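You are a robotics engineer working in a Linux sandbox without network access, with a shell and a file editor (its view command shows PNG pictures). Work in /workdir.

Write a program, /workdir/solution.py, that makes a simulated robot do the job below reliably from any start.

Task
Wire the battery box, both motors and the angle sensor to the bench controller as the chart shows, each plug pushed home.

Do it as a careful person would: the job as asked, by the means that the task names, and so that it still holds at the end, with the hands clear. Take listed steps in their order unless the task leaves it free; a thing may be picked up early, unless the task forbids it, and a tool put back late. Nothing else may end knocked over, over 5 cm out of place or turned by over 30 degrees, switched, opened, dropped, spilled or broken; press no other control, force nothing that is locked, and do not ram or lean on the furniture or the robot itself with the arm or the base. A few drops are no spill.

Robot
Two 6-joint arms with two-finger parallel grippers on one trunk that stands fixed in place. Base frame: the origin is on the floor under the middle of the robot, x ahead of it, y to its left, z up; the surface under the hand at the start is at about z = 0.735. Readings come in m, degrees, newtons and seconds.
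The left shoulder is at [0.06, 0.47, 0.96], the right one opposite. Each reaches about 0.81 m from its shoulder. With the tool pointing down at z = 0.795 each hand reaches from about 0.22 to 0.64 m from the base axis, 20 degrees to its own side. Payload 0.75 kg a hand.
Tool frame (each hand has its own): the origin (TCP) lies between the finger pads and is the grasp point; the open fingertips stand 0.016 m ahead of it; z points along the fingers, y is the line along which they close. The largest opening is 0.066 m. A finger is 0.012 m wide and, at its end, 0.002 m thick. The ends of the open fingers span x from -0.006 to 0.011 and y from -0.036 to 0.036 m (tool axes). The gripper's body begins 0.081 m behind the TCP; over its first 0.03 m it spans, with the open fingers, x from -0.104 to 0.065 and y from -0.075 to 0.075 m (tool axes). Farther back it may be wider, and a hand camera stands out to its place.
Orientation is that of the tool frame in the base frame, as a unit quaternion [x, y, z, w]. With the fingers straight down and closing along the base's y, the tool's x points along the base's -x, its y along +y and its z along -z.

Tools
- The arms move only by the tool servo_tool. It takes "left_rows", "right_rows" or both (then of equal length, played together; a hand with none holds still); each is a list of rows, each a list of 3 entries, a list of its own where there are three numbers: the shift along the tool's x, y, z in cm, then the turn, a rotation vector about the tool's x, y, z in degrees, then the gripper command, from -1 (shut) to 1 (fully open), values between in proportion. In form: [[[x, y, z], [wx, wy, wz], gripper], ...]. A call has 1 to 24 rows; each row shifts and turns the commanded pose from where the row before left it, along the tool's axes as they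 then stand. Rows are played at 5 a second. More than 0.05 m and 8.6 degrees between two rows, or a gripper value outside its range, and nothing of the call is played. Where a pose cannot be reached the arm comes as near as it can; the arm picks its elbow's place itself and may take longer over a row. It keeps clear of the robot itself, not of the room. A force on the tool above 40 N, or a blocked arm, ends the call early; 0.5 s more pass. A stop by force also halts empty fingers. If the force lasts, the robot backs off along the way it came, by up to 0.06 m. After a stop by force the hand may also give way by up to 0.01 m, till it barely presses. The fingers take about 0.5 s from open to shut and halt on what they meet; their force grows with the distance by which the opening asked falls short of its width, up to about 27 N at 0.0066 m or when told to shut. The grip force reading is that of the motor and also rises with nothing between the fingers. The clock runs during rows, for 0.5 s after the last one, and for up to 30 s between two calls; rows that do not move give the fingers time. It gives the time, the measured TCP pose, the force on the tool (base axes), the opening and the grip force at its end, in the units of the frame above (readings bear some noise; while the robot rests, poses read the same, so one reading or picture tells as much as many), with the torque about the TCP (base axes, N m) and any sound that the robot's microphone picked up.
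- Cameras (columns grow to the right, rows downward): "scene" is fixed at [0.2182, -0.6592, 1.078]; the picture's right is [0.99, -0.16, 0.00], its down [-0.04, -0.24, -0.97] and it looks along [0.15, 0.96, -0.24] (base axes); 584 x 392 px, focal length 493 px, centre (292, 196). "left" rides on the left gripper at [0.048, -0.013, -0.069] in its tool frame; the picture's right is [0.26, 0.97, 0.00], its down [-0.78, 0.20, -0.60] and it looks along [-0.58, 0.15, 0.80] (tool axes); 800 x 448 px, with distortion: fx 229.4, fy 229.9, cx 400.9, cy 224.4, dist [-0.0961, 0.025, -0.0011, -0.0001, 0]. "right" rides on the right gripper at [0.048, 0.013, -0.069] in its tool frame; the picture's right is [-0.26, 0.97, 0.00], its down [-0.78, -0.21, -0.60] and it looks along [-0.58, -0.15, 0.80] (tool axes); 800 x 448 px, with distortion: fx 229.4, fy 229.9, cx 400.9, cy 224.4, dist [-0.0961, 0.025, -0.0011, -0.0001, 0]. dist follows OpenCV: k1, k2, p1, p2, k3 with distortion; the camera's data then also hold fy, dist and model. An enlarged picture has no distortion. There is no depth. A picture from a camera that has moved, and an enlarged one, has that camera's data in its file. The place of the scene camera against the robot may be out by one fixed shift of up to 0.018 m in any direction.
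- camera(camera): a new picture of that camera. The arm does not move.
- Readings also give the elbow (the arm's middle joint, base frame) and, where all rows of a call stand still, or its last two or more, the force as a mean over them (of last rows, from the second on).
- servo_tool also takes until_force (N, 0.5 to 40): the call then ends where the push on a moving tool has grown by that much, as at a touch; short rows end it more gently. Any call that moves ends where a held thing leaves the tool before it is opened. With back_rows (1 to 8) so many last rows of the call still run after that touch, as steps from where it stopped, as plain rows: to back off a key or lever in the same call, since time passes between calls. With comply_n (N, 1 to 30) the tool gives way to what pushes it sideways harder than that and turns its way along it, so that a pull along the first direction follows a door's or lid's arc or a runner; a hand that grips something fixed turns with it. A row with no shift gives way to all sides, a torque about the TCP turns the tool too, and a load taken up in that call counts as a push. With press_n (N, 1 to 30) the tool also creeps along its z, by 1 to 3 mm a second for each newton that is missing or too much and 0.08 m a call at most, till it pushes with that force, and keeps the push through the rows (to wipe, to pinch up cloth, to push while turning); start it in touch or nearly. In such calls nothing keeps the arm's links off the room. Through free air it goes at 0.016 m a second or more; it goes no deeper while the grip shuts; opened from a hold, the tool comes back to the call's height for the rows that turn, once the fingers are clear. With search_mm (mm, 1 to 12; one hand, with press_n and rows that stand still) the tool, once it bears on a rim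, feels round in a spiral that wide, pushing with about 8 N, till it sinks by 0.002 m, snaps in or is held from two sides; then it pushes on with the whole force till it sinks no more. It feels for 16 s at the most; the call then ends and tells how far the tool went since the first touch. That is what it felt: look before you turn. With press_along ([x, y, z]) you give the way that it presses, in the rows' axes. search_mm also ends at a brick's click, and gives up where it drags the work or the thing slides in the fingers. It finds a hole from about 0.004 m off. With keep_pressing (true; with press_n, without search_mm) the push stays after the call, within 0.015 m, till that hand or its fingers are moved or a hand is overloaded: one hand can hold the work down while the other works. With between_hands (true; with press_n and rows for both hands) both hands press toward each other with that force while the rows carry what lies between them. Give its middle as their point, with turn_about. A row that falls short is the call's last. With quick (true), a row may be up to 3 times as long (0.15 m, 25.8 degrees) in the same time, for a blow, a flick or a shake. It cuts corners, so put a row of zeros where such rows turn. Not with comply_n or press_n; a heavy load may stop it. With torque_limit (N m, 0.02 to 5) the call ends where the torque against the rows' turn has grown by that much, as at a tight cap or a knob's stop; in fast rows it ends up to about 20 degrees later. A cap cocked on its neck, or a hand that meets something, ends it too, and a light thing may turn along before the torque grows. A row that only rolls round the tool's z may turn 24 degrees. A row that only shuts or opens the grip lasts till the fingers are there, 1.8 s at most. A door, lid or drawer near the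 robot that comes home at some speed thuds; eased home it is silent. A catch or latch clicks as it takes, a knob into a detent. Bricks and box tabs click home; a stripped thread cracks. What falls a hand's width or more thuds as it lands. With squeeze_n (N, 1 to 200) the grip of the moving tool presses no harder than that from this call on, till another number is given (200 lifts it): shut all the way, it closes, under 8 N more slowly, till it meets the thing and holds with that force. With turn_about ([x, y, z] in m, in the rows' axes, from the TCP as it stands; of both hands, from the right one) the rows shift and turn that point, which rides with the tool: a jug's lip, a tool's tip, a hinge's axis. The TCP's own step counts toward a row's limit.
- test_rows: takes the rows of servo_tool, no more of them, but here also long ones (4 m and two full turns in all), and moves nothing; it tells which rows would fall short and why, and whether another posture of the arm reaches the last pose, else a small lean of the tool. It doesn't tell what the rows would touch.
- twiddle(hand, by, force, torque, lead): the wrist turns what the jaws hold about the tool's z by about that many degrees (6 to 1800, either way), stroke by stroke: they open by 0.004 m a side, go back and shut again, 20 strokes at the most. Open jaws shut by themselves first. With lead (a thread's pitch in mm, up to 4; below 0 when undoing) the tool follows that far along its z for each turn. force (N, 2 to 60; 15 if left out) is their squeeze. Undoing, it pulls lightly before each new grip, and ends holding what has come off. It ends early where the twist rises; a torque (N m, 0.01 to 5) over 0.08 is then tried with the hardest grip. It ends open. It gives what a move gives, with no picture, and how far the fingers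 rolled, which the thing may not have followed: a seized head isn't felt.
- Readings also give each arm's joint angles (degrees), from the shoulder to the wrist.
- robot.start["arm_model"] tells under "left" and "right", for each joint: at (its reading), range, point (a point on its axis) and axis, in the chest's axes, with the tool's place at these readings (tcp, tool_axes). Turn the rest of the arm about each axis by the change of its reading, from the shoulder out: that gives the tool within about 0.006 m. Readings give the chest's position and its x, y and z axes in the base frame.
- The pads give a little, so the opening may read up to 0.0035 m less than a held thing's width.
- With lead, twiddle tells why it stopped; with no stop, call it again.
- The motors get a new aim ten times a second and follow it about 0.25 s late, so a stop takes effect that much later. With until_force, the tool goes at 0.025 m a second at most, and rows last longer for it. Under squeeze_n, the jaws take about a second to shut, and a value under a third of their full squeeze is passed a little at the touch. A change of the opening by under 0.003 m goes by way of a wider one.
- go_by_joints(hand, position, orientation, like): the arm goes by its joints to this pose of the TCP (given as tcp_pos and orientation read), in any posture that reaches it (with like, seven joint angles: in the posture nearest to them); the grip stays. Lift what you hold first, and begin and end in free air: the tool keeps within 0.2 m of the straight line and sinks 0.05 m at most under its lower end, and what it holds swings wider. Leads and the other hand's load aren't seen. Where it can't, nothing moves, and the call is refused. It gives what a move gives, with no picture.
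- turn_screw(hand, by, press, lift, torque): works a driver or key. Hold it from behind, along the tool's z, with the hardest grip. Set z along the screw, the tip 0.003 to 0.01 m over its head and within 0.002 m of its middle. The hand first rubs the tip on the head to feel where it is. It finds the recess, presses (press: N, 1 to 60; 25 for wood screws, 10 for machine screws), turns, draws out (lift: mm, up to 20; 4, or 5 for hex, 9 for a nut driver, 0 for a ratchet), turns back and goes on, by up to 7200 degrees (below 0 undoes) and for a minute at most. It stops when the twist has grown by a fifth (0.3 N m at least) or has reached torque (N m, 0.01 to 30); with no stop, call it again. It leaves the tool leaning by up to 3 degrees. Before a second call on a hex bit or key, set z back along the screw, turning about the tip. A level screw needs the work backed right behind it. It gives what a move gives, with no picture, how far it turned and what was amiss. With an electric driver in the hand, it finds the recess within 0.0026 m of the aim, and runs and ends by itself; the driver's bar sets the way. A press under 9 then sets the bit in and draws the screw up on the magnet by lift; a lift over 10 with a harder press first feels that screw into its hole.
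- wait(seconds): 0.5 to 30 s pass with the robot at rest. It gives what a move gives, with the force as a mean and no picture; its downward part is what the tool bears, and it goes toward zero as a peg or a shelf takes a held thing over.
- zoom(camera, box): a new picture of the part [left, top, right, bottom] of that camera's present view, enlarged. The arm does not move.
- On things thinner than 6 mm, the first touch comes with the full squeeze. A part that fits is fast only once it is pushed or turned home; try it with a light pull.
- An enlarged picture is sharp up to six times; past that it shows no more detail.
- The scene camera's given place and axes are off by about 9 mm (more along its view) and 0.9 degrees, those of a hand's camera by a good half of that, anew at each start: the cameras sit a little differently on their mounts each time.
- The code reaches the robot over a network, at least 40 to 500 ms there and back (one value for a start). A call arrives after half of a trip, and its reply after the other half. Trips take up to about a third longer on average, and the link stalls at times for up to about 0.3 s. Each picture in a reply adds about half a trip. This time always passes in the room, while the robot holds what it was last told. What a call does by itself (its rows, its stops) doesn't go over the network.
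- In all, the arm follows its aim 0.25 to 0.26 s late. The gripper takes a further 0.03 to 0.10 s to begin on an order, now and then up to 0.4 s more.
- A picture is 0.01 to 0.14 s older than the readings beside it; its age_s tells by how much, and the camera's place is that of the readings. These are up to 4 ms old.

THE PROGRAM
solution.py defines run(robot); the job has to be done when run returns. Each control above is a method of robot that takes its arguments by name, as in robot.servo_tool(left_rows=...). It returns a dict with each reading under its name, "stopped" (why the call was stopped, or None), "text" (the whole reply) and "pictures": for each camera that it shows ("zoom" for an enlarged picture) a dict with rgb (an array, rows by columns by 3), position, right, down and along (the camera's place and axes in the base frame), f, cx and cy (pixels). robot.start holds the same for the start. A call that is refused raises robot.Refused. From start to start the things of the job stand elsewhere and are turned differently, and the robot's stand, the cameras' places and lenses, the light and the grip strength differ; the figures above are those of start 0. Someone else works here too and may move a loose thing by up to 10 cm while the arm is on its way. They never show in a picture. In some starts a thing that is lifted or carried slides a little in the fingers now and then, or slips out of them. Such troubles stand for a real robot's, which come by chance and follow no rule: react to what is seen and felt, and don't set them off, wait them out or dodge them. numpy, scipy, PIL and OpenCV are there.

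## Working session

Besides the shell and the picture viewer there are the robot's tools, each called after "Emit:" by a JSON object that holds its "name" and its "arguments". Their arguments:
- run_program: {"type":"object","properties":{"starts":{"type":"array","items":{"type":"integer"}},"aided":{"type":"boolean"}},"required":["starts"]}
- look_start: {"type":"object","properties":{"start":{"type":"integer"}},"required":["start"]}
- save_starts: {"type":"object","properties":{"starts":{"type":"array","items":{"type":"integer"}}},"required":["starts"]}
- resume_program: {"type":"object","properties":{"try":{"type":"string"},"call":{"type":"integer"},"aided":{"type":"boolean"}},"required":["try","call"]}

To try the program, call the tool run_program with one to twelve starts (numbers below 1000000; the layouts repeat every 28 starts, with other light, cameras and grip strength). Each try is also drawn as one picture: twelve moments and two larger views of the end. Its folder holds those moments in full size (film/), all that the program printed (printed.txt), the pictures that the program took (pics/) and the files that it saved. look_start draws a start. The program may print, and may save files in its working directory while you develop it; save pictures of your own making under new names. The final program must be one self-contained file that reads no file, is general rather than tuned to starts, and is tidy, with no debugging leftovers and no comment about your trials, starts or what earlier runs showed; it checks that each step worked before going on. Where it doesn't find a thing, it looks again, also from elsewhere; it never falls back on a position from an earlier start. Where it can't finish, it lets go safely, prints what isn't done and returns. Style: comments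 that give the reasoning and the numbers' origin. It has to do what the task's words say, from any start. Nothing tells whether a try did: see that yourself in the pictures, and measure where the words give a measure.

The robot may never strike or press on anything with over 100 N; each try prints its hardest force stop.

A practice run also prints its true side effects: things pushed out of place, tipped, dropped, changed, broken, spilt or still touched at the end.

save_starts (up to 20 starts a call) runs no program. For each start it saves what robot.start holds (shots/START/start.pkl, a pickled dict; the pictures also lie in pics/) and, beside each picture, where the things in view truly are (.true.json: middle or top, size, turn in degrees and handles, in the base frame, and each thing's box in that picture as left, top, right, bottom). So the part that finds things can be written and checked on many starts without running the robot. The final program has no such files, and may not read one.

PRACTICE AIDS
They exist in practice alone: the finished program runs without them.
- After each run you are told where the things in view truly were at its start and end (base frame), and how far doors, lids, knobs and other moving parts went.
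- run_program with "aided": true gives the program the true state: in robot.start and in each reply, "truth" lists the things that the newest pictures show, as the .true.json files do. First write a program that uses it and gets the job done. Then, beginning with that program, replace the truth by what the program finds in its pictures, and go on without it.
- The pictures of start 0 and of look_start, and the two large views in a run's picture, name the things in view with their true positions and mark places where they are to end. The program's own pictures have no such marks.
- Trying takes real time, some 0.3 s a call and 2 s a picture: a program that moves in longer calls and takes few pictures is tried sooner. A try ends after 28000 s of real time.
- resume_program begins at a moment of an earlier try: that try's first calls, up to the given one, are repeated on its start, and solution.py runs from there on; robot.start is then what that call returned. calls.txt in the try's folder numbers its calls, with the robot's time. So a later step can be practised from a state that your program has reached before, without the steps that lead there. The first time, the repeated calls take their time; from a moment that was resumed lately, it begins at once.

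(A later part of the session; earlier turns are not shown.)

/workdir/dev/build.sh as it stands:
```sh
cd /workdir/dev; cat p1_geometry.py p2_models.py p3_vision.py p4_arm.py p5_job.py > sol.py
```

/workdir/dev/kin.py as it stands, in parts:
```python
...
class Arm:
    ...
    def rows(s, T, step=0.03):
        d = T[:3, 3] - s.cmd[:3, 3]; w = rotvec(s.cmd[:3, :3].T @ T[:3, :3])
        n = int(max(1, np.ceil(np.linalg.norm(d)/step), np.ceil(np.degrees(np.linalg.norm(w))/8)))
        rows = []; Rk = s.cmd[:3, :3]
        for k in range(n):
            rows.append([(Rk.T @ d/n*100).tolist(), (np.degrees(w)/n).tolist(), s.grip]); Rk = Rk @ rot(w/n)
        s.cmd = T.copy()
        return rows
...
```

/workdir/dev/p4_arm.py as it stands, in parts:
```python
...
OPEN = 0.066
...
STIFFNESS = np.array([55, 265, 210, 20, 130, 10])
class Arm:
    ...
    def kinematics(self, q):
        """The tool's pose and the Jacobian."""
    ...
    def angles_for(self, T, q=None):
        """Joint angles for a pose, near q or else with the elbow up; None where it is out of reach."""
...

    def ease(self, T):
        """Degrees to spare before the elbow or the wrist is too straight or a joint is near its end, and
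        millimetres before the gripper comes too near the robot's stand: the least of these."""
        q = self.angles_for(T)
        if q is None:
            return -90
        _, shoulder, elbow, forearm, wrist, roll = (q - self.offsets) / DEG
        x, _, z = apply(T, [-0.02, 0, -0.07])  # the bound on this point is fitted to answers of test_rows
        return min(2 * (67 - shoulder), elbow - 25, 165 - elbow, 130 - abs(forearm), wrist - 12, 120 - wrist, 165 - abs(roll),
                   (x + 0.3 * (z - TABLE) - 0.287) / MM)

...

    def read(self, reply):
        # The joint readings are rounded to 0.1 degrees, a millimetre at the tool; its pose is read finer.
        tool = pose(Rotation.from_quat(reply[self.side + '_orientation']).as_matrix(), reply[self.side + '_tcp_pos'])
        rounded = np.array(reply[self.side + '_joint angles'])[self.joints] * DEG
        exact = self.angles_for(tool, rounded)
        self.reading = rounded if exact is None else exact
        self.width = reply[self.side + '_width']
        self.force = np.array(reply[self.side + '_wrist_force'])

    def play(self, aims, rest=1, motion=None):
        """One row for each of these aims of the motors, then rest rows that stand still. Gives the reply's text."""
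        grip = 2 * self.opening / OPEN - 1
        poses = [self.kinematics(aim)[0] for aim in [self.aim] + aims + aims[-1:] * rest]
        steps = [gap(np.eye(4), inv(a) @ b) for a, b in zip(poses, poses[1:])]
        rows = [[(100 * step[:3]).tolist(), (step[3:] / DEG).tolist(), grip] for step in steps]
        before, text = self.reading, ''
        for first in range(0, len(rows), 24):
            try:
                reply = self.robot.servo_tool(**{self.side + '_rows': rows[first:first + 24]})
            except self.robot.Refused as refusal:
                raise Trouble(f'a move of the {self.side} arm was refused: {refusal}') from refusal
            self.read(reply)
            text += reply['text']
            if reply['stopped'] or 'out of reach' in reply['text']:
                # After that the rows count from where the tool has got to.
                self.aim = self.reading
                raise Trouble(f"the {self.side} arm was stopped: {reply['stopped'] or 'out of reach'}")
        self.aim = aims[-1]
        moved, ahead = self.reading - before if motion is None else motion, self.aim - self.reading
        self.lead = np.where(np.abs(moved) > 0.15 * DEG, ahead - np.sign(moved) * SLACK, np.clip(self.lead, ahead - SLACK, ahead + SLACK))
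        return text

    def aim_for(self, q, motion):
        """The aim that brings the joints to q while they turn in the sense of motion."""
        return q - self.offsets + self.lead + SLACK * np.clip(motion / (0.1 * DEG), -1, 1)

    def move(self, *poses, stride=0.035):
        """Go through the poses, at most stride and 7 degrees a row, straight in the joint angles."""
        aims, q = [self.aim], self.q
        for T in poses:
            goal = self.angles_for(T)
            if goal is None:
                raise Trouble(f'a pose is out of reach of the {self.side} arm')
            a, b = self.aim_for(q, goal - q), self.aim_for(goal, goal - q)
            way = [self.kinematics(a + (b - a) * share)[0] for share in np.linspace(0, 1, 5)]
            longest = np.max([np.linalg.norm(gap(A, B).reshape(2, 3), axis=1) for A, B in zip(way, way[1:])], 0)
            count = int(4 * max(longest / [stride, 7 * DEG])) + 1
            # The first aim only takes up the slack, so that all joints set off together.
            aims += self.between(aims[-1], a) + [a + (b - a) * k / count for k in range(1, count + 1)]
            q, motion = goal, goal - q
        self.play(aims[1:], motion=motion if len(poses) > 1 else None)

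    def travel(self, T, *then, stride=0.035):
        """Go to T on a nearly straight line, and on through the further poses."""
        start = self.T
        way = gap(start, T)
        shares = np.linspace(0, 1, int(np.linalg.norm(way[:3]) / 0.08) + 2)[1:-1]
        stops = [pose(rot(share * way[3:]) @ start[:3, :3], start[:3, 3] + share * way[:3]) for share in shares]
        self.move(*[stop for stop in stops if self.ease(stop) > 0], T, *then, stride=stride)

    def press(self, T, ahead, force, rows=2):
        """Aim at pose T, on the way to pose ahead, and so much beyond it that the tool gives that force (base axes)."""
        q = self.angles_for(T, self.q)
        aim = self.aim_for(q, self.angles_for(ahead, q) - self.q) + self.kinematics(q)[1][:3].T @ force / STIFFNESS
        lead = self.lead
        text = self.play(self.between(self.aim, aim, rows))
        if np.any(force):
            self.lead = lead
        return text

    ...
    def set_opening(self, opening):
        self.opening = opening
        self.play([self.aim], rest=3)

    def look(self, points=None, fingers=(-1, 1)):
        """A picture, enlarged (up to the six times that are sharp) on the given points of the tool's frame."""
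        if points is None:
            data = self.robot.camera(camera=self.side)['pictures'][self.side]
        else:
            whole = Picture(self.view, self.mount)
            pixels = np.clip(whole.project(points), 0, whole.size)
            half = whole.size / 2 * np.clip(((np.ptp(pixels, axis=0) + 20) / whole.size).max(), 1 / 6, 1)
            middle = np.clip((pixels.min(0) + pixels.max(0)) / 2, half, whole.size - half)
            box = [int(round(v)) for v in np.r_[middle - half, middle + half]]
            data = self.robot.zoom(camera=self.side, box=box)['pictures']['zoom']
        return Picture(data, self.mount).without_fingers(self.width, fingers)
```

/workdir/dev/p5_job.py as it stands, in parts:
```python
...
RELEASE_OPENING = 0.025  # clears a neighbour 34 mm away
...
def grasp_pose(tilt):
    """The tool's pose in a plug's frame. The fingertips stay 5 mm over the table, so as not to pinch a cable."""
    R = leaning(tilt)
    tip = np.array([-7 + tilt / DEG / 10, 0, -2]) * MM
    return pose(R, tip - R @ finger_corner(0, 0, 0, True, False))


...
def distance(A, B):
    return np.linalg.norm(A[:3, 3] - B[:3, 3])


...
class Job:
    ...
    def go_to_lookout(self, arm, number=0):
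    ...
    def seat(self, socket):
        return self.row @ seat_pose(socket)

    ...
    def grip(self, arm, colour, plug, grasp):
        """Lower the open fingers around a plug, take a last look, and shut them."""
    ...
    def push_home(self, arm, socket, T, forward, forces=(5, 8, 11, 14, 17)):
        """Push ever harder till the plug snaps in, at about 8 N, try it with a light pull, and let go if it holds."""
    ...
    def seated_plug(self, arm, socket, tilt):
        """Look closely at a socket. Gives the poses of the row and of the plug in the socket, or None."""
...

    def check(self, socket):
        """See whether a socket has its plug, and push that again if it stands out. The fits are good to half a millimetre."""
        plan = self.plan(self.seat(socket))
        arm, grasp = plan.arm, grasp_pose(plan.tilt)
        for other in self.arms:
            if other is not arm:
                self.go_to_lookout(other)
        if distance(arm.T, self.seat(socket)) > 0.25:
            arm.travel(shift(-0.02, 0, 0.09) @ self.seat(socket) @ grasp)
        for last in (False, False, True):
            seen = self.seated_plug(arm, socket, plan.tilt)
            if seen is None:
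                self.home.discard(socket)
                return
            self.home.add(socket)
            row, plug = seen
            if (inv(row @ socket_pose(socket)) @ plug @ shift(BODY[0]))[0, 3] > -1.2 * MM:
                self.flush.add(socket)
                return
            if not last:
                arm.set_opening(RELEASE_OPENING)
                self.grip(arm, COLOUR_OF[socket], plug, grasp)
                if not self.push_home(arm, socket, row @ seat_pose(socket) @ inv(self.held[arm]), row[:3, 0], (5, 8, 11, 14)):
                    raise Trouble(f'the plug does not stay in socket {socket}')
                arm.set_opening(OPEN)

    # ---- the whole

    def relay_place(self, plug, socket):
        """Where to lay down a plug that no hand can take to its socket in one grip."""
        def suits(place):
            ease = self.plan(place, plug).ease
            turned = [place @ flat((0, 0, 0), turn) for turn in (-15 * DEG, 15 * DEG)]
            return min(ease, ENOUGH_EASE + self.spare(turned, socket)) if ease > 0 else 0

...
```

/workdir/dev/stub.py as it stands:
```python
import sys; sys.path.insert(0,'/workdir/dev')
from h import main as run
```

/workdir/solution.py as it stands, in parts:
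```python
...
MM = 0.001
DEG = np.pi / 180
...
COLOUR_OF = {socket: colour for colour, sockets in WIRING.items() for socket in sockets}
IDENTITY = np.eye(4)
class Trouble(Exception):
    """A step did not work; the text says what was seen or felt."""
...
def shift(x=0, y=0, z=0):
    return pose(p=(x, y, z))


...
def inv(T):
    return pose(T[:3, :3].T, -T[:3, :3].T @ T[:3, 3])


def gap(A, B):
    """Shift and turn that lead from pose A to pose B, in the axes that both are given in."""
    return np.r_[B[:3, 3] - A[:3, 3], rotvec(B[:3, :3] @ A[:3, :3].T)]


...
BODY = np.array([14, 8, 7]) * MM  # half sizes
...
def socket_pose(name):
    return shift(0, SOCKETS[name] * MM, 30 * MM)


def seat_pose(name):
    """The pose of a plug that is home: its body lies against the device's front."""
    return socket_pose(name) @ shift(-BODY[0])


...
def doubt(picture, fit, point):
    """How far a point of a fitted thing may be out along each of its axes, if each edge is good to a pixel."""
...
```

View /workdir/runs/019_start23/film.png

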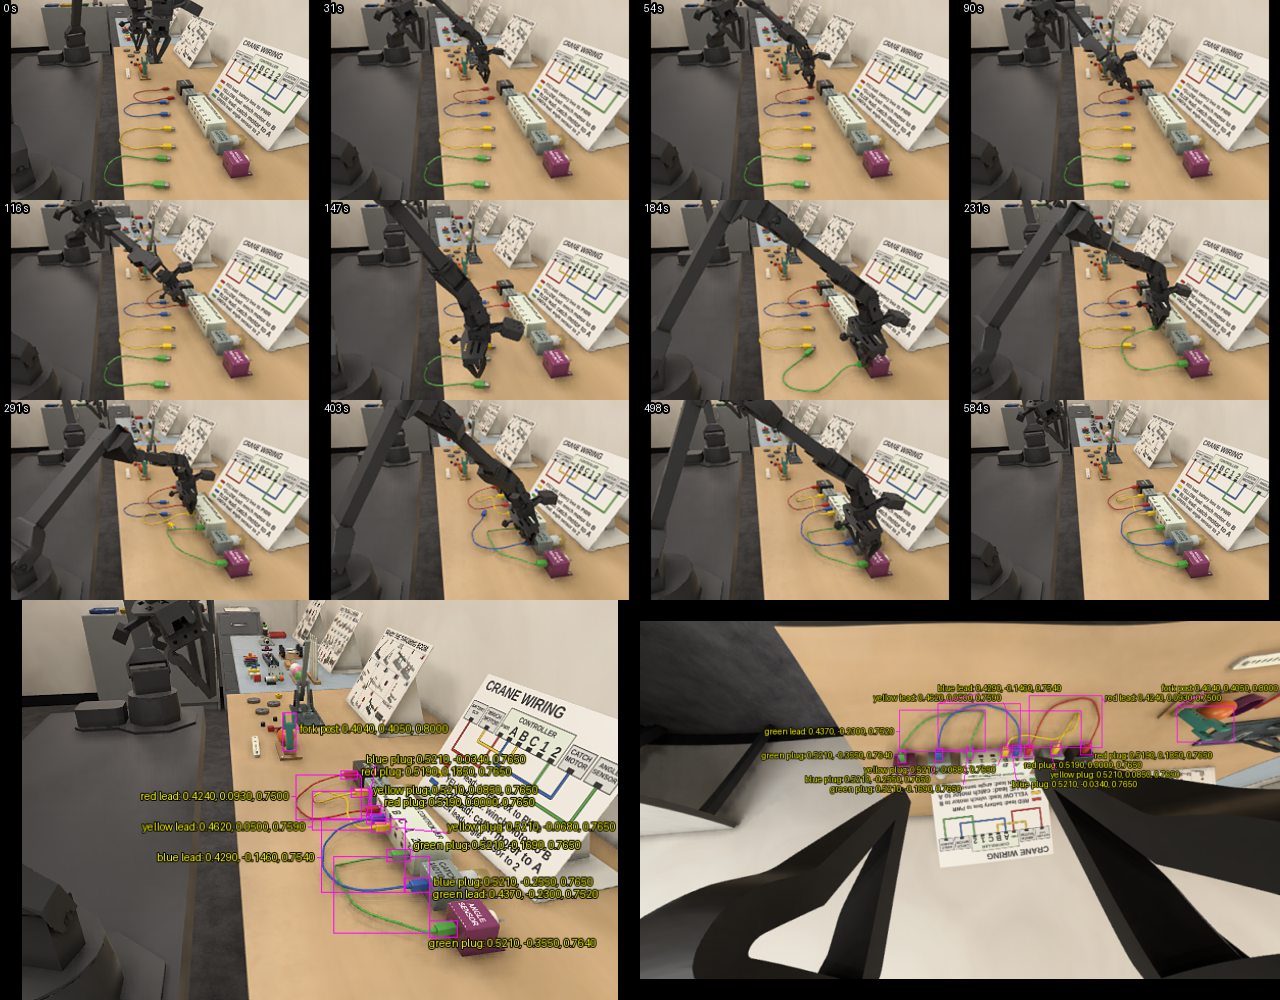

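```bash
cd /workdir && cp dev/sol.py dev/banked19.py && for r in runs/016_* runs/018_*; do echo -n "$r: "; grep "  seated " $r/log.txt | python -c "
import sys,re
o=[]
for l in sys.stdin:
    m=re.search(r'seated (.*?) (\[.*\]|None)',l)
    if m[2]=='None': o.append(m[1][:3]+':None'); continue
    v=[float(x) for x in m[2][1:-1].split()]
    o.append(f'{m[1][:3]}:{v[0]:.1f}/{v[4]:.0f}/{v[5]:.0f}')
print(' '.join(o))"; done; cd dev; python dist.py '016_*' '018_*'
```

```text
runs/016_start1: ang:-0.6/2/-2 cat:None 2:-0.1/1/-0 B:-0.5/2/3 A:-1.2/0/4 PWR:0.1/-1/3 win:-0.4/1/1 bat:-0.4/1/4 ang:-1.6/1/-2 ang:-1.3/1/-0 ang:-0.4/2/-0 cat:-0.9/4/-0 2:-0.0/1/-0 B:-0.5/2/3 A:-1.2/0/3 PWR:-0.0/-1/3 win:-0.4/1/1 bat:-0.9/3/4
runs/016_start10: ang:-0.3/2/-1 cat:-0.1/-1/-1 2:-0.2/1/-0 B:-0.1/1/0 A:-0.4/1/-2 PWR:-0.2/-1/1 win:-0.6/-1/3 bat:-0.2/0/1
runs/016_start2: ang:-0.9/-0/-0 cat:-0.3/2/-2 2:0.2/1/0 B:-0.2/2/-0 A:-0.1/1/-1 PWR:-0.1/-3/3 win:-0.2/0/1 bat:-0.3/0/1
runs/016_start3: ang:-0.3/2/-1 cat:-0.4/4/-1 2:0.5/1/0 B:0.1/2/0 A:-0.0/-0/1 PWR:-0.1/0/1 win:-0.3/0/2 bat:-0.2/1/1
runs/016_start4: ang:-0.4/1/-3 cat:-0.6/3/0 2:-1.0/-2/-6 B:-0.1/2/-1 A:0.1/0/0 PWR:-0.3/0/1 win:-0.4/1/3 bat:0.0/3/-0
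runs/018_start13: ang:-2.6/-1/-5 ang:-0.3/2/-1 cat:-0.5/-1/-3 2:-0.0/0/-1 B:-0.5/-2/1 A:None PWR:0.7/-6/2 win:-3.4/0/9 win:-0.3/-1/-0 bat:0.1/-2/2 ang:-0.3/2/-1 cat:-0.6/0/-8 2:0.2/0/-1 B:-0.9/0/6 A:None PWR:-2.2/-1/8 PWR:0.3/-1/-0 win:-0.4/0/1 bat:-1.3/-2/8 bat:-0.2/-3/-1 ang:-0.2/2/-1 cat:-0.3/-1/-6 2:-0.2/2/-1 B:-1.3/1/0 B:-0.0/-1/-0 A:0.2/-1/2 PWR:0.2/-0/0 win:-0.3/-0/1 bat:-0.3/-1/-0
runs/018_start14: ang:-1.3/3/-5 ang:-0.9/1/-0 cat:None 2:-0.7/-0/-4 B:-0.1/1/1 A:-2.2/1/-7 A:-0.0/2/0 PWR:0.2/-3/-0 win:-0.1/-1/1 bat:-0.2/-0/-0 ang:-1.1/2/-0 cat:-0.2/4/-2 2:-0.5/-1/-4 B:-0.1/1/1 A:-0.1/2/-0 PWR:0.1/-2/-1 win:-0.2/-0/1 bat:-0.2/0/-0
runs/018_start15: ang:-0.9/3/-1 cat:-0.2/2/-1 2:0.2/1/0 B:-0.8/1/3 A:-0.4/2/-0 PWR:-0.3/1/-0 win:-3.0/-0/9 win:-0.1/0/0 bat:-0.1/0/-2
runs/018_start16: ang:-0.5/2/-1 cat:-0.5/3/-1 2:0.0/2/0 B:-0.1/1/0 A:0.1/1/-0 PWR:0.1/-1/0 win:-0.5/0/3 bat:-0.3/0/2
runs/018_start17: ang:-1.8/-2/-4 ang:-1.3/1/-1 ang:-0.2/2/-1 cat:-0.1/3/-1 2:-0.0/2/-2 B:-0.9/2/5 A:-0.7/2/1 PWR:-0.5/1/1 win:-3.8/3/11 win:-1.0/0/2 bat:-0.4/2/1
runs/018_start18: ang:-0.6/2/1 cat:-0.8/3/-3 2:0.1/1/0 B:-0.2/1/-0 A:-0.3/1/2 PWR:0.1/-0/-1 win:-0.4/2/1 bat:-0.2/3/0
runs/018_start19: ang:-0.8/1/0 cat:-1.0/0/-6 2:-0.2/0/0 B:-0.6/0/1 A:-0.1/0/-2 PWR:0.4/-3/1 win:-0.5/-0/0 bat:-0.1/1/1
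runs/018_start20: ang:-0.6/2/-0 cat:-0.5/2/-2 2:-0.2/0/1 B:-1.8/-1/0 B:-0.1/2/0 A:-0.1/1/0 PWR:-0.6/0/-1 win:-0.6/1/1 bat:-0.7/2/0
start1 20 450 [470 48]@86 2 tug -> A:-1/5 POP
start10 10 
start2 14 374 [325 -94]@-65 B relay -> POP
start3 11 
start4 11 193 [436 -94]@-78 B relay -> 2:-2/-7
start13 11 293 [438 109]@15 catch motor relay -> winch:-3/10 angle:0/-5 POP | 463 [485 25]@-68 A tug -> batte:-1/10 PWR:-2/7 B:-1/5 catch:0/-7
start14 10 285 [416 18]@-21 winch motor -> A:-2/-7 POP | 323 [383 -63]@-71 B -> angle:0/-5
start15 10 212 [382 125]@23 catch motor relay -> winch:-2/9
start16 9 
start17 9 323 [416 -5]@5 catch motor -> winch:-3/11 B:0/5
start18 8 
start19 10 247 [468 3]@-0 winch motor -> catch:-1/-7
start20 8 
10 of 141
```

```bash
cd /workdir/dev && python - <<'E'
import re
p=open('p5_job.py').read()
old=p[p.index("    def check(self, socket):"):p.index("    # ---- the whole")]
new='''    def check(self, socket):
        """See whether a socket has its plug, and push that again if a cable has levered it out or askew."""
        plan = self.plan(self.seat(socket))
        arm, grasp = plan.arm, grasp_pose(plan.tilt)
        for other in self.arms:
            if other is not arm:
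                self.go_to_lookout(other)
        if distance(arm.T, self.seat(socket)) > 0.25:
            arm.travel(shift(-0.02, 0, 0.09) @ self.seat(socket) @ grasp)
        for pushes in range(3):
            seen = self.seated_plug(arm, socket, plan.tilt)
            if seen is None:
                self.home.discard(socket)
                return
            self.home.add(socket)
            row, plug = seen
            # The fits are good to half a millimetre and three degrees; a plug just pushed has more benefit of that doubt.
            depth, *_, turn = gap(IDENTITY, inv(row @ socket_pose(socket)) @ plug @ shift(BODY[0]))
            if -depth < (0.8 + 0.4 * pushes) * MM and abs(turn) < (4.5 + 2 * pushes) * DEG:
                self.flush.add(socket)
                return
            if pushes < 2:
                arm.set_opening(RELEASE_OPENING)
                self.grip(arm, COLOUR_OF[socket], plug, grasp)
                if not self.push_home(arm, socket, row @ seat_pose(socket) @ inv(self.held[arm]), row[:3, 0], (5, 8, 11, 14)):
                    raise Trouble(f'the plug does not stay in socket {socket}')
                arm.set_opening(OPEN)

'''
p=p.replace(old,new)
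open('p5_job.py','w').write(p)
p=open('p4_arm.py').read()
p=p.replace('''        q = self.angles_for(T, self.q)
        aim = self.aim_for(q, self.angles_for(ahead, q) - self.q) + self.kinematics(q)[1][:3].T @ force / STIFFNESS
''','''        q = self.reach_for(T, self.q)
        aim = self.aim_for(q, self.reach_for(ahead, q) - self.q) + self.kinematics(q)[1][:3].T @ force / STIFFNESS
''')
p=p.replace('''            goal = self.angles_for(T)
            if goal is None:
                raise Trouble(f'a pose is out of reach of the {self.side} arm')
''','''            goal = self.reach_for(T)
''')
p=p.replace('''    def ease(self, T):
        """Degrees to spare''','''    def reach_for(self, T, q=None):
        """Joint angles for a pose that has to be reached."""
        q = self.angles_for(T, q)
        if q is None:
            raise Trouble(f'a pose is out of reach of the {self.side} arm')
        return q

    def ease(self, T):
        """Degrees to spare''')
p=p.replace('''            try:
                reply = self.robot.servo_tool(**{self.side + '_rows': rows[first:first + 24]})
            except self.robot.Refused as refusal:
                raise Trouble(f'a move of the {self.side} arm was refused: {refusal}') from refusal
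''','''            reply = self.call('servo_tool', **{self.side + '_rows': rows[first:first + 24]})
''')
p=p.replace('''    def read(self, reply):''','''    def call(self, control, **arguments):
        try:
            return getattr(self.robot, control)(**arguments)
        except self.robot.Refused as refusal:
            raise Trouble(f'{control} was refused for the {self.side} arm: {refusal}') from refusal

    def read(self, reply):''')
p=p.replace("self.robot.camera(camera=self.side)","self.call('camera', camera=self.side)").replace("self.robot.zoom(camera=self.side, box=box)","self.call('zoom', camera=self.side, box=box)")
open('p4_arm.py','w').write(p)
E
grep -n "self.call\|reach_for" p4_arm.py; sh build.sh; cp stub.py ../solution.py; python -c "import sol"
```

```text
65:    def reach_for(self, T, q=None):
114:            reply = self.call('servo_tool', **{self.side + '_rows': rows[first:first + 24]})
134:            goal = self.reach_for(T)
154:        q = self.reach_for(T, self.q)
155:        aim = self.aim_for(q, self.reach_for(ahead, q) - self.q) + self.kinematics(q)[1][:3].T @ force / STIFFNESS
184:            data = self.call('camera', camera=self.side)['pictures'][self.side]
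191:            data = self.call('zoom', camera=self.side, box=box)['pictures']['zoom']
```

Emit:
{"name": "run_program", "arguments": {"starts": [22,24,25,26,27,28,33,34,35,36,37,39], "aided": true}}

```text
start 22: the program ran to its end; ended at 751 s after 412 calls; force stops 0; side effects: none; picture: runs/020_start22/film.png
truly, at the start (base frame, m): red lead middle [0.312, 0.234, 0.738]; red plug middle [0.403, 0.304, 0.742], turned -79.0 degrees; red plug middle [0.422, 0.202, 0.742], turned -79.0 degrees; yellow lead middle [0.265, -0.175, 0.739]; yellow plug middle [0.313, -0.071, 0.742], turned -54.0 degrees; yellow plug middle [0.381, -0.151, 0.742], turned -50.0 degrees; blue lead middle [0.322, 0.084, 0.738]; blue plug middle [0.418, 0.019, 0.742], turned -98.0 degrees; blue plug middle [0.432, 0.122, 0.742], turned -98.0 degrees; green lead middle [0.245, -0.198, 0.738]; green plug middle [0.291, -0.299, 0.742], turned -130.0 degrees; green plug middle [0.362, -0.227, 0.742], turned -125.0 degrees
truly, at the end (base frame, m): red lead middle [0.374, 0.141, 0.75]; red plug middle [0.469, 0.235, 0.766], turned -90.0 degrees; red plug middle [0.469, 0.05, 0.765], turned -89.0 degrees; yellow lead middle [0.37, 0.053, 0.749]; yellow plug middle [0.471, 0.135, 0.765], turned -89.0 degrees; yellow plug middle [0.471, -0.018, 0.764], turned -90.0 degrees; blue lead middle [0.379, -0.085, 0.753]; blue plug middle [0.471, -0.204, 0.765], turned -93.0 degrees; blue plug middle [0.471, 0.016, 0.765], turned -88.0 degrees; green lead middle [0.375, -0.201, 0.755]; green plug middle [0.471, -0.305, 0.766], turned -90.0 degrees; green plug middle [0.471, -0.12, 0.765], turned -91.0 degrees; fork post middle [0.354, 0.455, 0.8], turned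 -90.0 degrees
All eight plugs are home.

start 24: the program ran to its end; ended at 714 s after 453 calls; force stops 0; side effects: none; picture: runs/020_start24/film.png
truly, at the start (base frame, m): red lead middle [0.246, 0.197, 0.738]; red plug middle [0.359, 0.173, 0.742], turned -129.0 degrees; red plug middle [0.293, 0.093, 0.742], turned -129.0 degrees; yellow lead middle [0.328, -0.101, 0.738]; yellow plug middle [0.393, -0.006, 0.742], turned -63.0 degrees; yellow plug middle [0.444, -0.097, 0.742], turned -61.0 degrees; blue lead middle [0.302, 0.002, 0.739]; blue plug middle [0.406, -0.052, 0.742], turned -92.0 degrees; blue plug middle [0.406, 0.052, 0.742], turned -90.0 degrees; green lead middle [0.297, -0.349, 0.738]; green plug middle [0.403, -0.399, 0.742], turned -88.0 degrees; green plug middle [0.4, -0.295, 0.742], turned -88.0 degrees; fork post middle [0.354, 0.405, 0.8], turned -90.0 degrees; throwing ball middle [0.354, 0.477, 0.769], turned 90.0 degrees; wiring chart middle [0.75, -0.152, 0.868], turned -89.0 degrees
truly, at the end (base frame, m): red lead middle [0.374, 0.092, 0.749]; red plug middle [0.47, 0.185, 0.765], turned -90.0 degrees; red plug middle [0.469, 0.0, 0.765], turned -90.0 degrees; yellow lead middle [0.371, 0.007, 0.749]; yellow plug middle [0.471, 0.085, 0.765], turned -90.0 degrees; yellow plug middle [0.471, -0.068, 0.765], turned -91.0 degrees; blue lead middle [0.378, -0.138, 0.751]; blue plug middle [0.471, -0.254, 0.765], turned -93.0 degrees; blue plug middle [0.471, -0.034, 0.765], turned -91.0 degrees; green lead middle [0.374, -0.263, 0.748]; green plug middle [0.471, -0.355, 0.765], turned -90.0 degrees; green plug middle [0.471, -0.17, 0.765], turned -90.0 degrees; fork post middle [0.354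, 0.405, 0.8], turned -90.0 degrees; throwing ball middle [0.354, 0.477, 0.769], turned 90.0 degrees; boom extension middle [0.267, 0.487, 0.744], turned -92.0 degrees
Trying again: the right hand has come down on something.
Trying again: the right hand has come down on something.
Trying again: the fingers shut to 19.7 mm, which is not the width of the blue plug.
Trying again: the fingers shut to 19.7 mm, which is not the width of the blue plug.
All eight plugs are home.

start 25: the program ran to its end; ended at 715 s after 391 calls; force stops 0; side effects: none; picture: runs/020_start25/film.png
truly, at the start (base frame, m): red lead middle [0.326, 0.26, 0.738]; red plug middle [0.425, 0.319, 0.742], turned -86.0 degrees; red plug middle [0.431, 0.215, 0.742], turned -86.0 degrees; yellow lead middle [0.254, -0.018, 0.738]; yellow plug middle [0.367, 0.01, 0.742], turned -103.0 degrees; yellow plug middle [0.344, -0.092, 0.742], turned -103.0 degrees; blue lead middle [0.318, -0.023, 0.739]; blue plug middle [0.437, -0.011, 0.742], turned -55.0 degrees; blue plug middle [0.377, 0.074, 0.742], turned -55.0 degrees; green lead middle [0.252, -0.298, 0.738]; green plug middle [0.369, -0.302, 0.742], turned -65.0 degrees; green plug middle [0.325, -0.207, 0.742], turned -65.0 degrees; fork post middle [0.354, 0.505, 0.8], turned -90.0 degrees; wiring chart middle [0.707, -0.098, 0.868], turned -93.0 degrees
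truly, at the end (base frame, m): red lead middle [0.374, 0.193, 0.749]; red plug middle [0.47, 0.285, 0.765], turned -90.0 degrees; red plug middle [0.469, 0.1, 0.765], turned -90.0 degrees; yellow lead middle [0.371, 0.106, 0.749]; yellow plug middle [0.471, 0.185, 0.765], turned -89.0 degrees; yellow plug middle [0.471, 0.033, 0.765], turned -90.0 degrees; blue lead middle [0.38, -0.04, 0.75]; blue plug middle [0.471, -0.155, 0.765], turned -91.0 degrees; blue plug middle [0.471, 0.066, 0.766], turned -90.0 degrees; green lead middle [0.374, -0.163, 0.749]; green plug middle [0.471, -0.255, 0.765], turned -90.0 degrees; green plug middle [0.471, -0.07, 0.765], turned -90.0 degrees; fork post middle [0.354, 0.505, 0.8], turned -90.0 degrees
All eight plugs are home.

start 26: the program ran to its end; ended at 879 s after 562 calls; force stops 0; side effects: none; picture: runs/020_start26/film.png
truly, at the start (base frame, m): red lead middle [0.247, 0.129, 0.739]; red plug middle [0.312, 0.223, 0.742], turned -61.0 degrees; red plug middle [0.359, 0.133, 0.742], turned -60.0 degrees; yellow lead middle [0.323, -0.169, 0.738]; yellow plug middle [0.415, -0.097, 0.742], turned -79.0 degrees; yellow plug middle [0.435, -0.199, 0.742], turned -79.0 degrees; blue lead middle [0.296, 0.026, 0.738]; blue plug middle [0.399, -0.026, 0.742], turned -89.0 degrees; blue plug middle [0.401, 0.078, 0.742], turned -91.0 degrees; green lead middle [0.308, -0.307, 0.738]; green plug middle [0.399, -0.38, 0.742], turned -102.0 degrees; green plug middle [0.421, -0.278, 0.742], turned -102.0 degrees; fork post middle [0.354, 0.405, 0.8], turned -90.0 degrees; wiring chart middle [0.711, -0.074, 0.868], turned -91.0 degrees
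truly, at the end (base frame, m): red lead middle [0.387, 0.064, 0.75]; red plug middle [0.47, 0.185, 0.765], turned -90.0 degrees; red plug middle [0.469, 0.0, 0.765], turned -89.0 degrees; yellow lead middle [0.392, -0.036, 0.755]; yellow plug middle [0.471, 0.085, 0.765], turned -89.0 degrees; yellow plug middle [0.471, -0.068, 0.765], turned -88.0 degrees; blue lead middle [0.385, -0.127, 0.749]; blue plug middle [0.471, -0.254, 0.765], turned -92.0 degrees; blue plug middle [0.471, -0.033, 0.765], turned -93.0 degrees; green lead middle [0.404, -0.217, 0.76]; green plug middle [0.472, -0.355, 0.765], turned -91.0 degrees; green plug middle [0.471, -0.17, 0.765], turned -91.0 degrees; fork post middle [0.354, 0.405, 0.8], turned -90.0 degrees; throwing ball middle [0.354, 0.477, 0.769], turned 90.0 degrees; boom extension middle [0.266, 0.487, 0.744], turned -92.0 degrees
All eight plugs are home.

start 27: the program ran to its end; ended at 571 s after 369 calls; force stops 0; side effects: none; picture: runs/020_start27/film.png
truly, at the start (base frame, m): red lead middle [0.241, 0.307, 0.738]; red plug middle [0.356, 0.302, 0.742], turned -119.0 degrees; red plug middle [0.305, 0.211, 0.742], turned -119.0 degrees; yellow lead middle [0.25, -0.108, 0.739]; yellow plug middle [0.342, -0.035, 0.742], turned -78.0 degrees; yellow plug middle [0.362, -0.137, 0.742], turned -79.0 degrees; blue lead middle [0.262, 0.125, 0.738]; blue plug middle [0.34, 0.039, 0.742], turned -111.0 degrees; blue plug middle [0.377, 0.136, 0.742], turned -111.0 degrees; green lead middle [0.262, -0.141, 0.738]; green plug middle [0.362, -0.181, 0.742], turned -82.0 degrees; green plug middle [0.368, -0.076, 0.742], turned -80.0 degrees; wiring chart middle [0.643, 0.114, 0.868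], turned -88.0 degrees; fork post middle [0.304, 0.505, 0.8], turned -90.0 degrees
truly, at the end (base frame, m): red lead middle [0.338, 0.159, 0.754]; red plug middle [0.419, 0.284, 0.765], turned -86.0 degrees; red plug middle [0.419, 0.1, 0.765], turned -89.0 degrees; yellow lead middle [0.322, 0.096, 0.754]; yellow plug middle [0.421, 0.185, 0.765], turned -89.0 degrees; yellow plug middle [0.421, 0.032, 0.766], turned -88.0 degrees; blue lead middle [0.335, -0.028, 0.751]; blue plug middle [0.421, -0.155, 0.765], turned -90.0 degrees; blue plug middle [0.421, 0.066, 0.765], turned -90.0 degrees; green lead middle [0.324, -0.163, 0.748]; green plug middle [0.421, -0.255, 0.765], turned -90.0 degrees; green plug middle [0.421, -0.07, 0.765], turned -90.0 degrees; fork post middle [0.304, 0.505, 0.8], turned -90.0 degrees
All eight plugs are home.

start 28: the program ran to its end; ended at 546 s after 381 calls; force stops 0; side effects: none; picture: runs/020_start28/film.png
truly, at the start (base frame, m): red lead middle [0.343, 0.463, 0.738]; red plug middle [0.456, 0.483, 0.742], turned -107.0 degrees; red plug middle [0.425, 0.384, 0.742], turned -107.0 degrees; yellow lead middle [0.251, 0.174, 0.738]; yellow plug middle [0.362, 0.208, 0.742], turned -99.0 degrees; yellow plug middle [0.345, 0.106, 0.742], turned -99.0 degrees; blue lead middle [0.328, 0.069, 0.742]; blue plug middle [0.44, 0.021, 0.742], turned -82.0 degrees; blue plug middle [0.425, 0.124, 0.742], turned -82.0 degrees; green lead middle [0.239, -0.086, 0.738]; green plug middle [0.355, -0.089, 0.742], turned -65.0 degrees; green plug middle [0.311, 0.005, 0.742], turned -65.0 degrees; fork post middle [0.354, 0.605, 0.8], turned -90.0 degrees; throwing ball middle [0.354, 0.677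, 0.769], turned 90.0 degrees; boom extension middle [0.267, 0.687, 0.744], turned -92.0 degrees
truly, at the end (base frame, m): red lead middle [0.374, 0.291, 0.75]; red plug middle [0.469, 0.385, 0.765], turned -91.0 degrees; red plug middle [0.47, 0.2, 0.765], turned -89.0 degrees; yellow lead middle [0.371, 0.208, 0.749]; yellow plug middle [0.471, 0.285, 0.766], turned -89.0 degrees; yellow plug middle [0.471, 0.132, 0.765], turned -90.0 degrees; blue lead middle [0.379, 0.062, 0.751]; blue plug middle [0.471, -0.055, 0.765], turned -91.0 degrees; blue plug middle [0.471, 0.166, 0.765], turned -89.0 degrees; green lead middle [0.374, -0.062, 0.749]; green plug middle [0.471, -0.155, 0.765], turned -90.0 degrees; green plug middle [0.471, 0.03, 0.765], turned -90.0 degrees
All eight plugs are home.

start 33: the program ran to its end; ended at 601 s after 394 calls; force stops 0; side effects: none; picture: runs/020_start33/film.png
truly, at the start (base frame, m): red lead middle [0.298, 0.149, 0.738]; red plug middle [0.395, 0.208, 0.742], turned -86.0 degrees; red plug middle [0.405, 0.104, 0.742], turned -86.0 degrees; yellow lead middle [0.294, -0.129, 0.739]; yellow plug middle [0.377, -0.048, 0.742], turned -71.0 degrees; yellow plug middle [0.409, -0.147, 0.742], turned -73.0 degrees; blue lead middle [0.258, 0.112, 0.739]; blue plug middle [0.361, 0.057, 0.742], turned -91.0 degrees; blue plug middle [0.363, 0.161, 0.742], turned -91.0 degrees; green lead middle [0.303, -0.158, 0.738]; green plug middle [0.4, -0.203, 0.742], turned -83.0 degrees; green plug middle [0.414, -0.097, 0.742], turned -83.0 degrees; fork post middle [0.354, 0.505, 0.8], turned -90.0 degrees
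truly, at the end (base frame, m): red lead middle [0.374, 0.193, 0.749]; red plug middle [0.47, 0.285, 0.765], turned -91.0 degrees; red plug middle [0.47, 0.1, 0.765], turned -91.0 degrees; yellow lead middle [0.371, 0.109, 0.75]; yellow plug middle [0.471, 0.185, 0.765], turned -90.0 degrees; yellow plug middle [0.471, 0.032, 0.765], turned -90.0 degrees; blue lead middle [0.379, -0.043, 0.75]; blue plug middle [0.471, -0.155, 0.765], turned -92.0 degrees; blue plug middle [0.471, 0.066, 0.765], turned -89.0 degrees; green lead middle [0.374, -0.161, 0.748]; green plug middle [0.471, -0.255, 0.765], turned -90.0 degrees; green plug middle [0.471, -0.07, 0.765], turned -90.0 degrees; fork post middle [0.354, 0.505, 0.8], turned -90.0 degrees
All eight plugs are home.

start 34: the program ran to its end; ended at 774 s after 463 calls; force stops 0; side effects: none; picture: runs/020_start34/film.png
truly, at the start (base frame, m): red lead middle [0.313, 0.237, 0.738]; red plug middle [0.407, 0.304, 0.742], turned -82.0 degrees; red plug middle [0.422, 0.201, 0.742], turned -82.0 degrees; yellow lead middle [0.331, -0.077, 0.738]; yellow plug middle [0.44, -0.031, 0.742], turned -92.0 degrees; yellow plug middle [0.43, -0.134, 0.742], turned -94.0 degrees; blue lead middle [0.358, -0.021, 0.739]; blue plug middle [0.461, -0.076, 0.742], turned -93.0 degrees; blue plug middle [0.462, 0.027, 0.742], turned -91.0 degrees; green lead middle [0.253, -0.147, 0.738]; green plug middle [0.355, -0.199, 0.742], turned -90.0 degrees; green plug middle [0.36, -0.096, 0.742], turned -89.0 degrees; fork post middle [0.404, 0.505, 0.8], turned -90.0 degrees
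truly, at the end (base frame, m): red lead middle [0.424, 0.193, 0.748]; red plug middle [0.519, 0.285, 0.765], turned -91.0 degrees; red plug middle [0.52, 0.1, 0.765], turned -90.0 degrees; yellow lead middle [0.438, 0.071, 0.753]; yellow plug middle [0.521, 0.185, 0.765], turned -90.0 degrees; yellow plug middle [0.521, 0.032, 0.765], turned -90.0 degrees; blue lead middle [0.439, -0.018, 0.753]; blue plug middle [0.521, -0.154, 0.765], turned -92.0 degrees; blue plug middle [0.521, 0.066, 0.765], turned -90.0 degrees; green lead middle [0.425, -0.161, 0.748]; green plug middle [0.521, -0.255, 0.764], turned -90.0 degrees; green plug middle [0.521, -0.07, 0.765], turned -90.0 degrees; fork post middle [0.404, 0.505, 0.8], turned -90.0 degrees
All eight plugs are home.

start 35: the program ran to its end; ended at 815 s after 529 calls; force stops 0; side effects: none; picture: runs/020_start35/film.png
truly, at the start (base frame, m): red lead middle [0.265, 0.284, 0.738]; red plug middle [0.374, 0.317, 0.742], turned -95.0 degrees; red plug middle [0.36, 0.229, 0.742], turned -94.0 degrees; yellow lead middle [0.283, -0.111, 0.738]; yellow plug middle [0.357, -0.021, 0.742], turned -67.0 degrees; yellow plug middle [0.399, -0.117, 0.742], turned -67.0 degrees; blue lead middle [0.282, 0.15, 0.738]; blue plug middle [0.339, 0.051, 0.742], turned -122.0 degrees; blue plug middle [0.399, 0.136, 0.742], turned -125.0 degrees; green lead middle [0.287, -0.284, 0.738]; green plug middle [0.398, -0.319, 0.742], turned -81.0 degrees; green plug middle [0.381, -0.216, 0.742], turned -81.0 degrees; wiring chart middle [0.727, 0.022, 0.868], turned -101.0 degrees
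truly, at the end (base frame, m): red lead middle [0.374, 0.192, 0.747]; red plug middle [0.47, 0.285, 0.765], turned -90.0 degrees; red plug middle [0.47, 0.1, 0.765], turned -90.0 degrees; yellow lead middle [0.406, 0.056, 0.757]; yellow plug middle [0.471, 0.185, 0.765], turned -89.0 degrees; yellow plug middle [0.471, 0.032, 0.765], turned -90.0 degrees; blue lead middle [0.379, -0.042, 0.75]; blue plug middle [0.471, -0.155, 0.765], turned -90.0 degrees; blue plug middle [0.471, 0.066, 0.765], turned -89.0 degrees; green lead middle [0.393, -0.127, 0.752]; green plug middle [0.472, -0.255, 0.765], turned -90.0 degrees; green plug middle [0.471, -0.069, 0.765], turned -93.0 degrees; fork post middle [0.354, 0.505, 0.8], turned -90.0 degrees
Trying again: the right hand has come down on something.
All eight plugs are home.

start 36: the program ran to its end; ended at 534 s after 367 calls; force stops 0; side effects: none; picture: runs/020_start36/film.png
truly, at the start (base frame, m): red lead middle [0.356, 0.291, 0.738]; red plug middle [0.47, 0.284, 0.742], turned -120.0 degrees; red plug middle [0.418, 0.195, 0.742], turned -120.0 degrees; yellow lead middle [0.372, -0.102, 0.738]; yellow plug middle [0.474, -0.046, 0.742], turned -88.0 degrees; yellow plug middle [0.478, -0.15, 0.742], turned -88.0 degrees; blue lead middle [0.328, 0.062, 0.738]; blue plug middle [0.436, 0.019, 0.742], turned -85.0 degrees; blue plug middle [0.427, 0.123, 0.742], turned -85.0 degrees; green lead middle [0.381, -0.239, 0.738]; green plug middle [0.487, -0.287, 0.742], turned -87.0 degrees; green plug middle [0.482, -0.183, 0.742], turned -88.0 degrees; fork post middle [0.404, 0.505, 0.8], turned -90.0 degrees; throwing ball middle [0.404, 0.577, 0.769], turned 90.0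 degrees
truly, at the end (base frame, m): red lead middle [0.424, 0.193, 0.749]; red plug middle [0.52, 0.285, 0.765], turned -90.0 degrees; red plug middle [0.52, 0.1, 0.765], turned -90.0 degrees; yellow lead middle [0.421, 0.108, 0.75]; yellow plug middle [0.521, 0.185, 0.765], turned -90.0 degrees; yellow plug middle [0.521, 0.032, 0.765], turned -90.0 degrees; blue lead middle [0.43, -0.044, 0.749]; blue plug middle [0.521, -0.155, 0.764], turned -90.0 degrees; blue plug middle [0.521, 0.066, 0.765], turned -90.0 degrees; green lead middle [0.425, -0.163, 0.748]; green plug middle [0.521, -0.255, 0.765], turned -90.0 degrees; green plug middle [0.521, -0.07, 0.765], turned -89.0 degrees; fork post middle [0.404, 0.505, 0.8], turned -90.0 degrees
All eight plugs are home.

start 37: the program ran to its end; ended at 823 s after 453 calls; force stops 0; side effects: none; picture: runs/020_start37/film.png
truly, at the start (base frame, m): red lead middle [0.33, 0.32, 0.738]; red plug middle [0.438, 0.359, 0.742], turned -97.0 degrees; red plug middle [0.425, 0.256, 0.742], turned -97.0 degrees; yellow lead middle [0.284, -0.036, 0.738]; yellow plug middle [0.4, -0.036, 0.742], turned -117.0 degrees; yellow plug middle [0.354, -0.129, 0.742], turned -117.0 degrees; blue lead middle [0.26, 0.049, 0.739]; blue plug middle [0.373, 0.022, 0.742], turned -76.0 degrees; blue plug middle [0.35, 0.124, 0.742], turned -77.0 degrees; green lead middle [0.314, -0.184, 0.738]; green plug middle [0.389, -0.272, 0.742], turned -114.0 degrees; green plug middle [0.432, -0.177, 0.742], turned -114.0 degrees; fork post middle [0.354, 0.505, 0.8], turned -90.0 degrees; wiring chart middle [0.707, 0.018, 0.868], turned -96.0 degrees; throwing ball middle [0.354, 0.577, 0.769],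 turned 90.0 degrees
truly, at the end (base frame, m): red lead middle [0.374, 0.193, 0.748]; red plug middle [0.469, 0.285, 0.764], turned -90.0 degrees; red plug middle [0.469, 0.1, 0.765], turned -90.0 degrees; yellow lead middle [0.388, 0.069, 0.755]; yellow plug middle [0.471, 0.185, 0.765], turned -88.0 degrees; yellow plug middle [0.471, 0.032, 0.765], turned -88.0 degrees; blue lead middle [0.391, -0.019, 0.754]; blue plug middle [0.471, -0.154, 0.765], turned -91.0 degrees; blue plug middle [0.471, 0.067, 0.765], turned -93.0 degrees; green lead middle [0.376, -0.147, 0.75]; green plug middle [0.472, -0.255, 0.765], turned -90.0 degrees; green plug middle [0.471, -0.069, 0.765], turned -93.0 degrees; fork post middle [0.354, 0.505, 0.8], turned -90.0 degrees
All eight plugs are home.

start 39: the program ran to its end; ended at 558 s after 399 calls; force stops 0; side effects: none; picture: runs/020_start39/film.png
truly, at the start (base frame, m): red lead middle [0.309, 0.369, 0.738]; red plug middle [0.412, 0.42, 0.742], turned -91.0 degrees; red plug middle [0.411, 0.316, 0.742], turned -91.0 degrees; yellow lead middle [0.334, 0.08, 0.738]; yellow plug middle [0.433, 0.14, 0.742], turned -88.0 degrees; yellow plug middle [0.442, 0.036, 0.742], turned -86.0 degrees; blue lead middle [0.267, 0.055, 0.739]; blue plug middle [0.346, -0.022, 0.742], turned -105.0 degrees; blue plug middle [0.385, 0.063, 0.742], turned -111.0 degrees; green lead middle [0.283, -0.233, 0.738]; green plug middle [0.398, -0.243, 0.742], turned -68.0 degrees; green plug middle [0.36, -0.147, 0.742], turned -68.0 degrees; fork post middle [0.354, 0.555, 0.8], turned -90.0 degrees
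truly, at the end (base frame, m): red lead middle [0.374, 0.243, 0.749]; red plug middle [0.47, 0.335, 0.765], turned -91.0 degrees; red plug middle [0.469, 0.15, 0.765], turned -91.0 degrees; yellow lead middle [0.372, 0.156, 0.748]; yellow plug middle [0.471, 0.235, 0.765], turned -89.0 degrees; yellow plug middle [0.471, 0.082, 0.765], turned -90.0 degrees; blue lead middle [0.379, 0.006, 0.749]; blue plug middle [0.471, -0.105, 0.765], turned -91.0 degrees; blue plug middle [0.471, 0.116, 0.765], turned -88.0 degrees; green lead middle [0.374, -0.113, 0.748]; green plug middle [0.471, -0.205, 0.765], turned -89.0 degrees; green plug middle [0.471, -0.02, 0.764], turned -90.0 degrees
All eight plugs are home.
```

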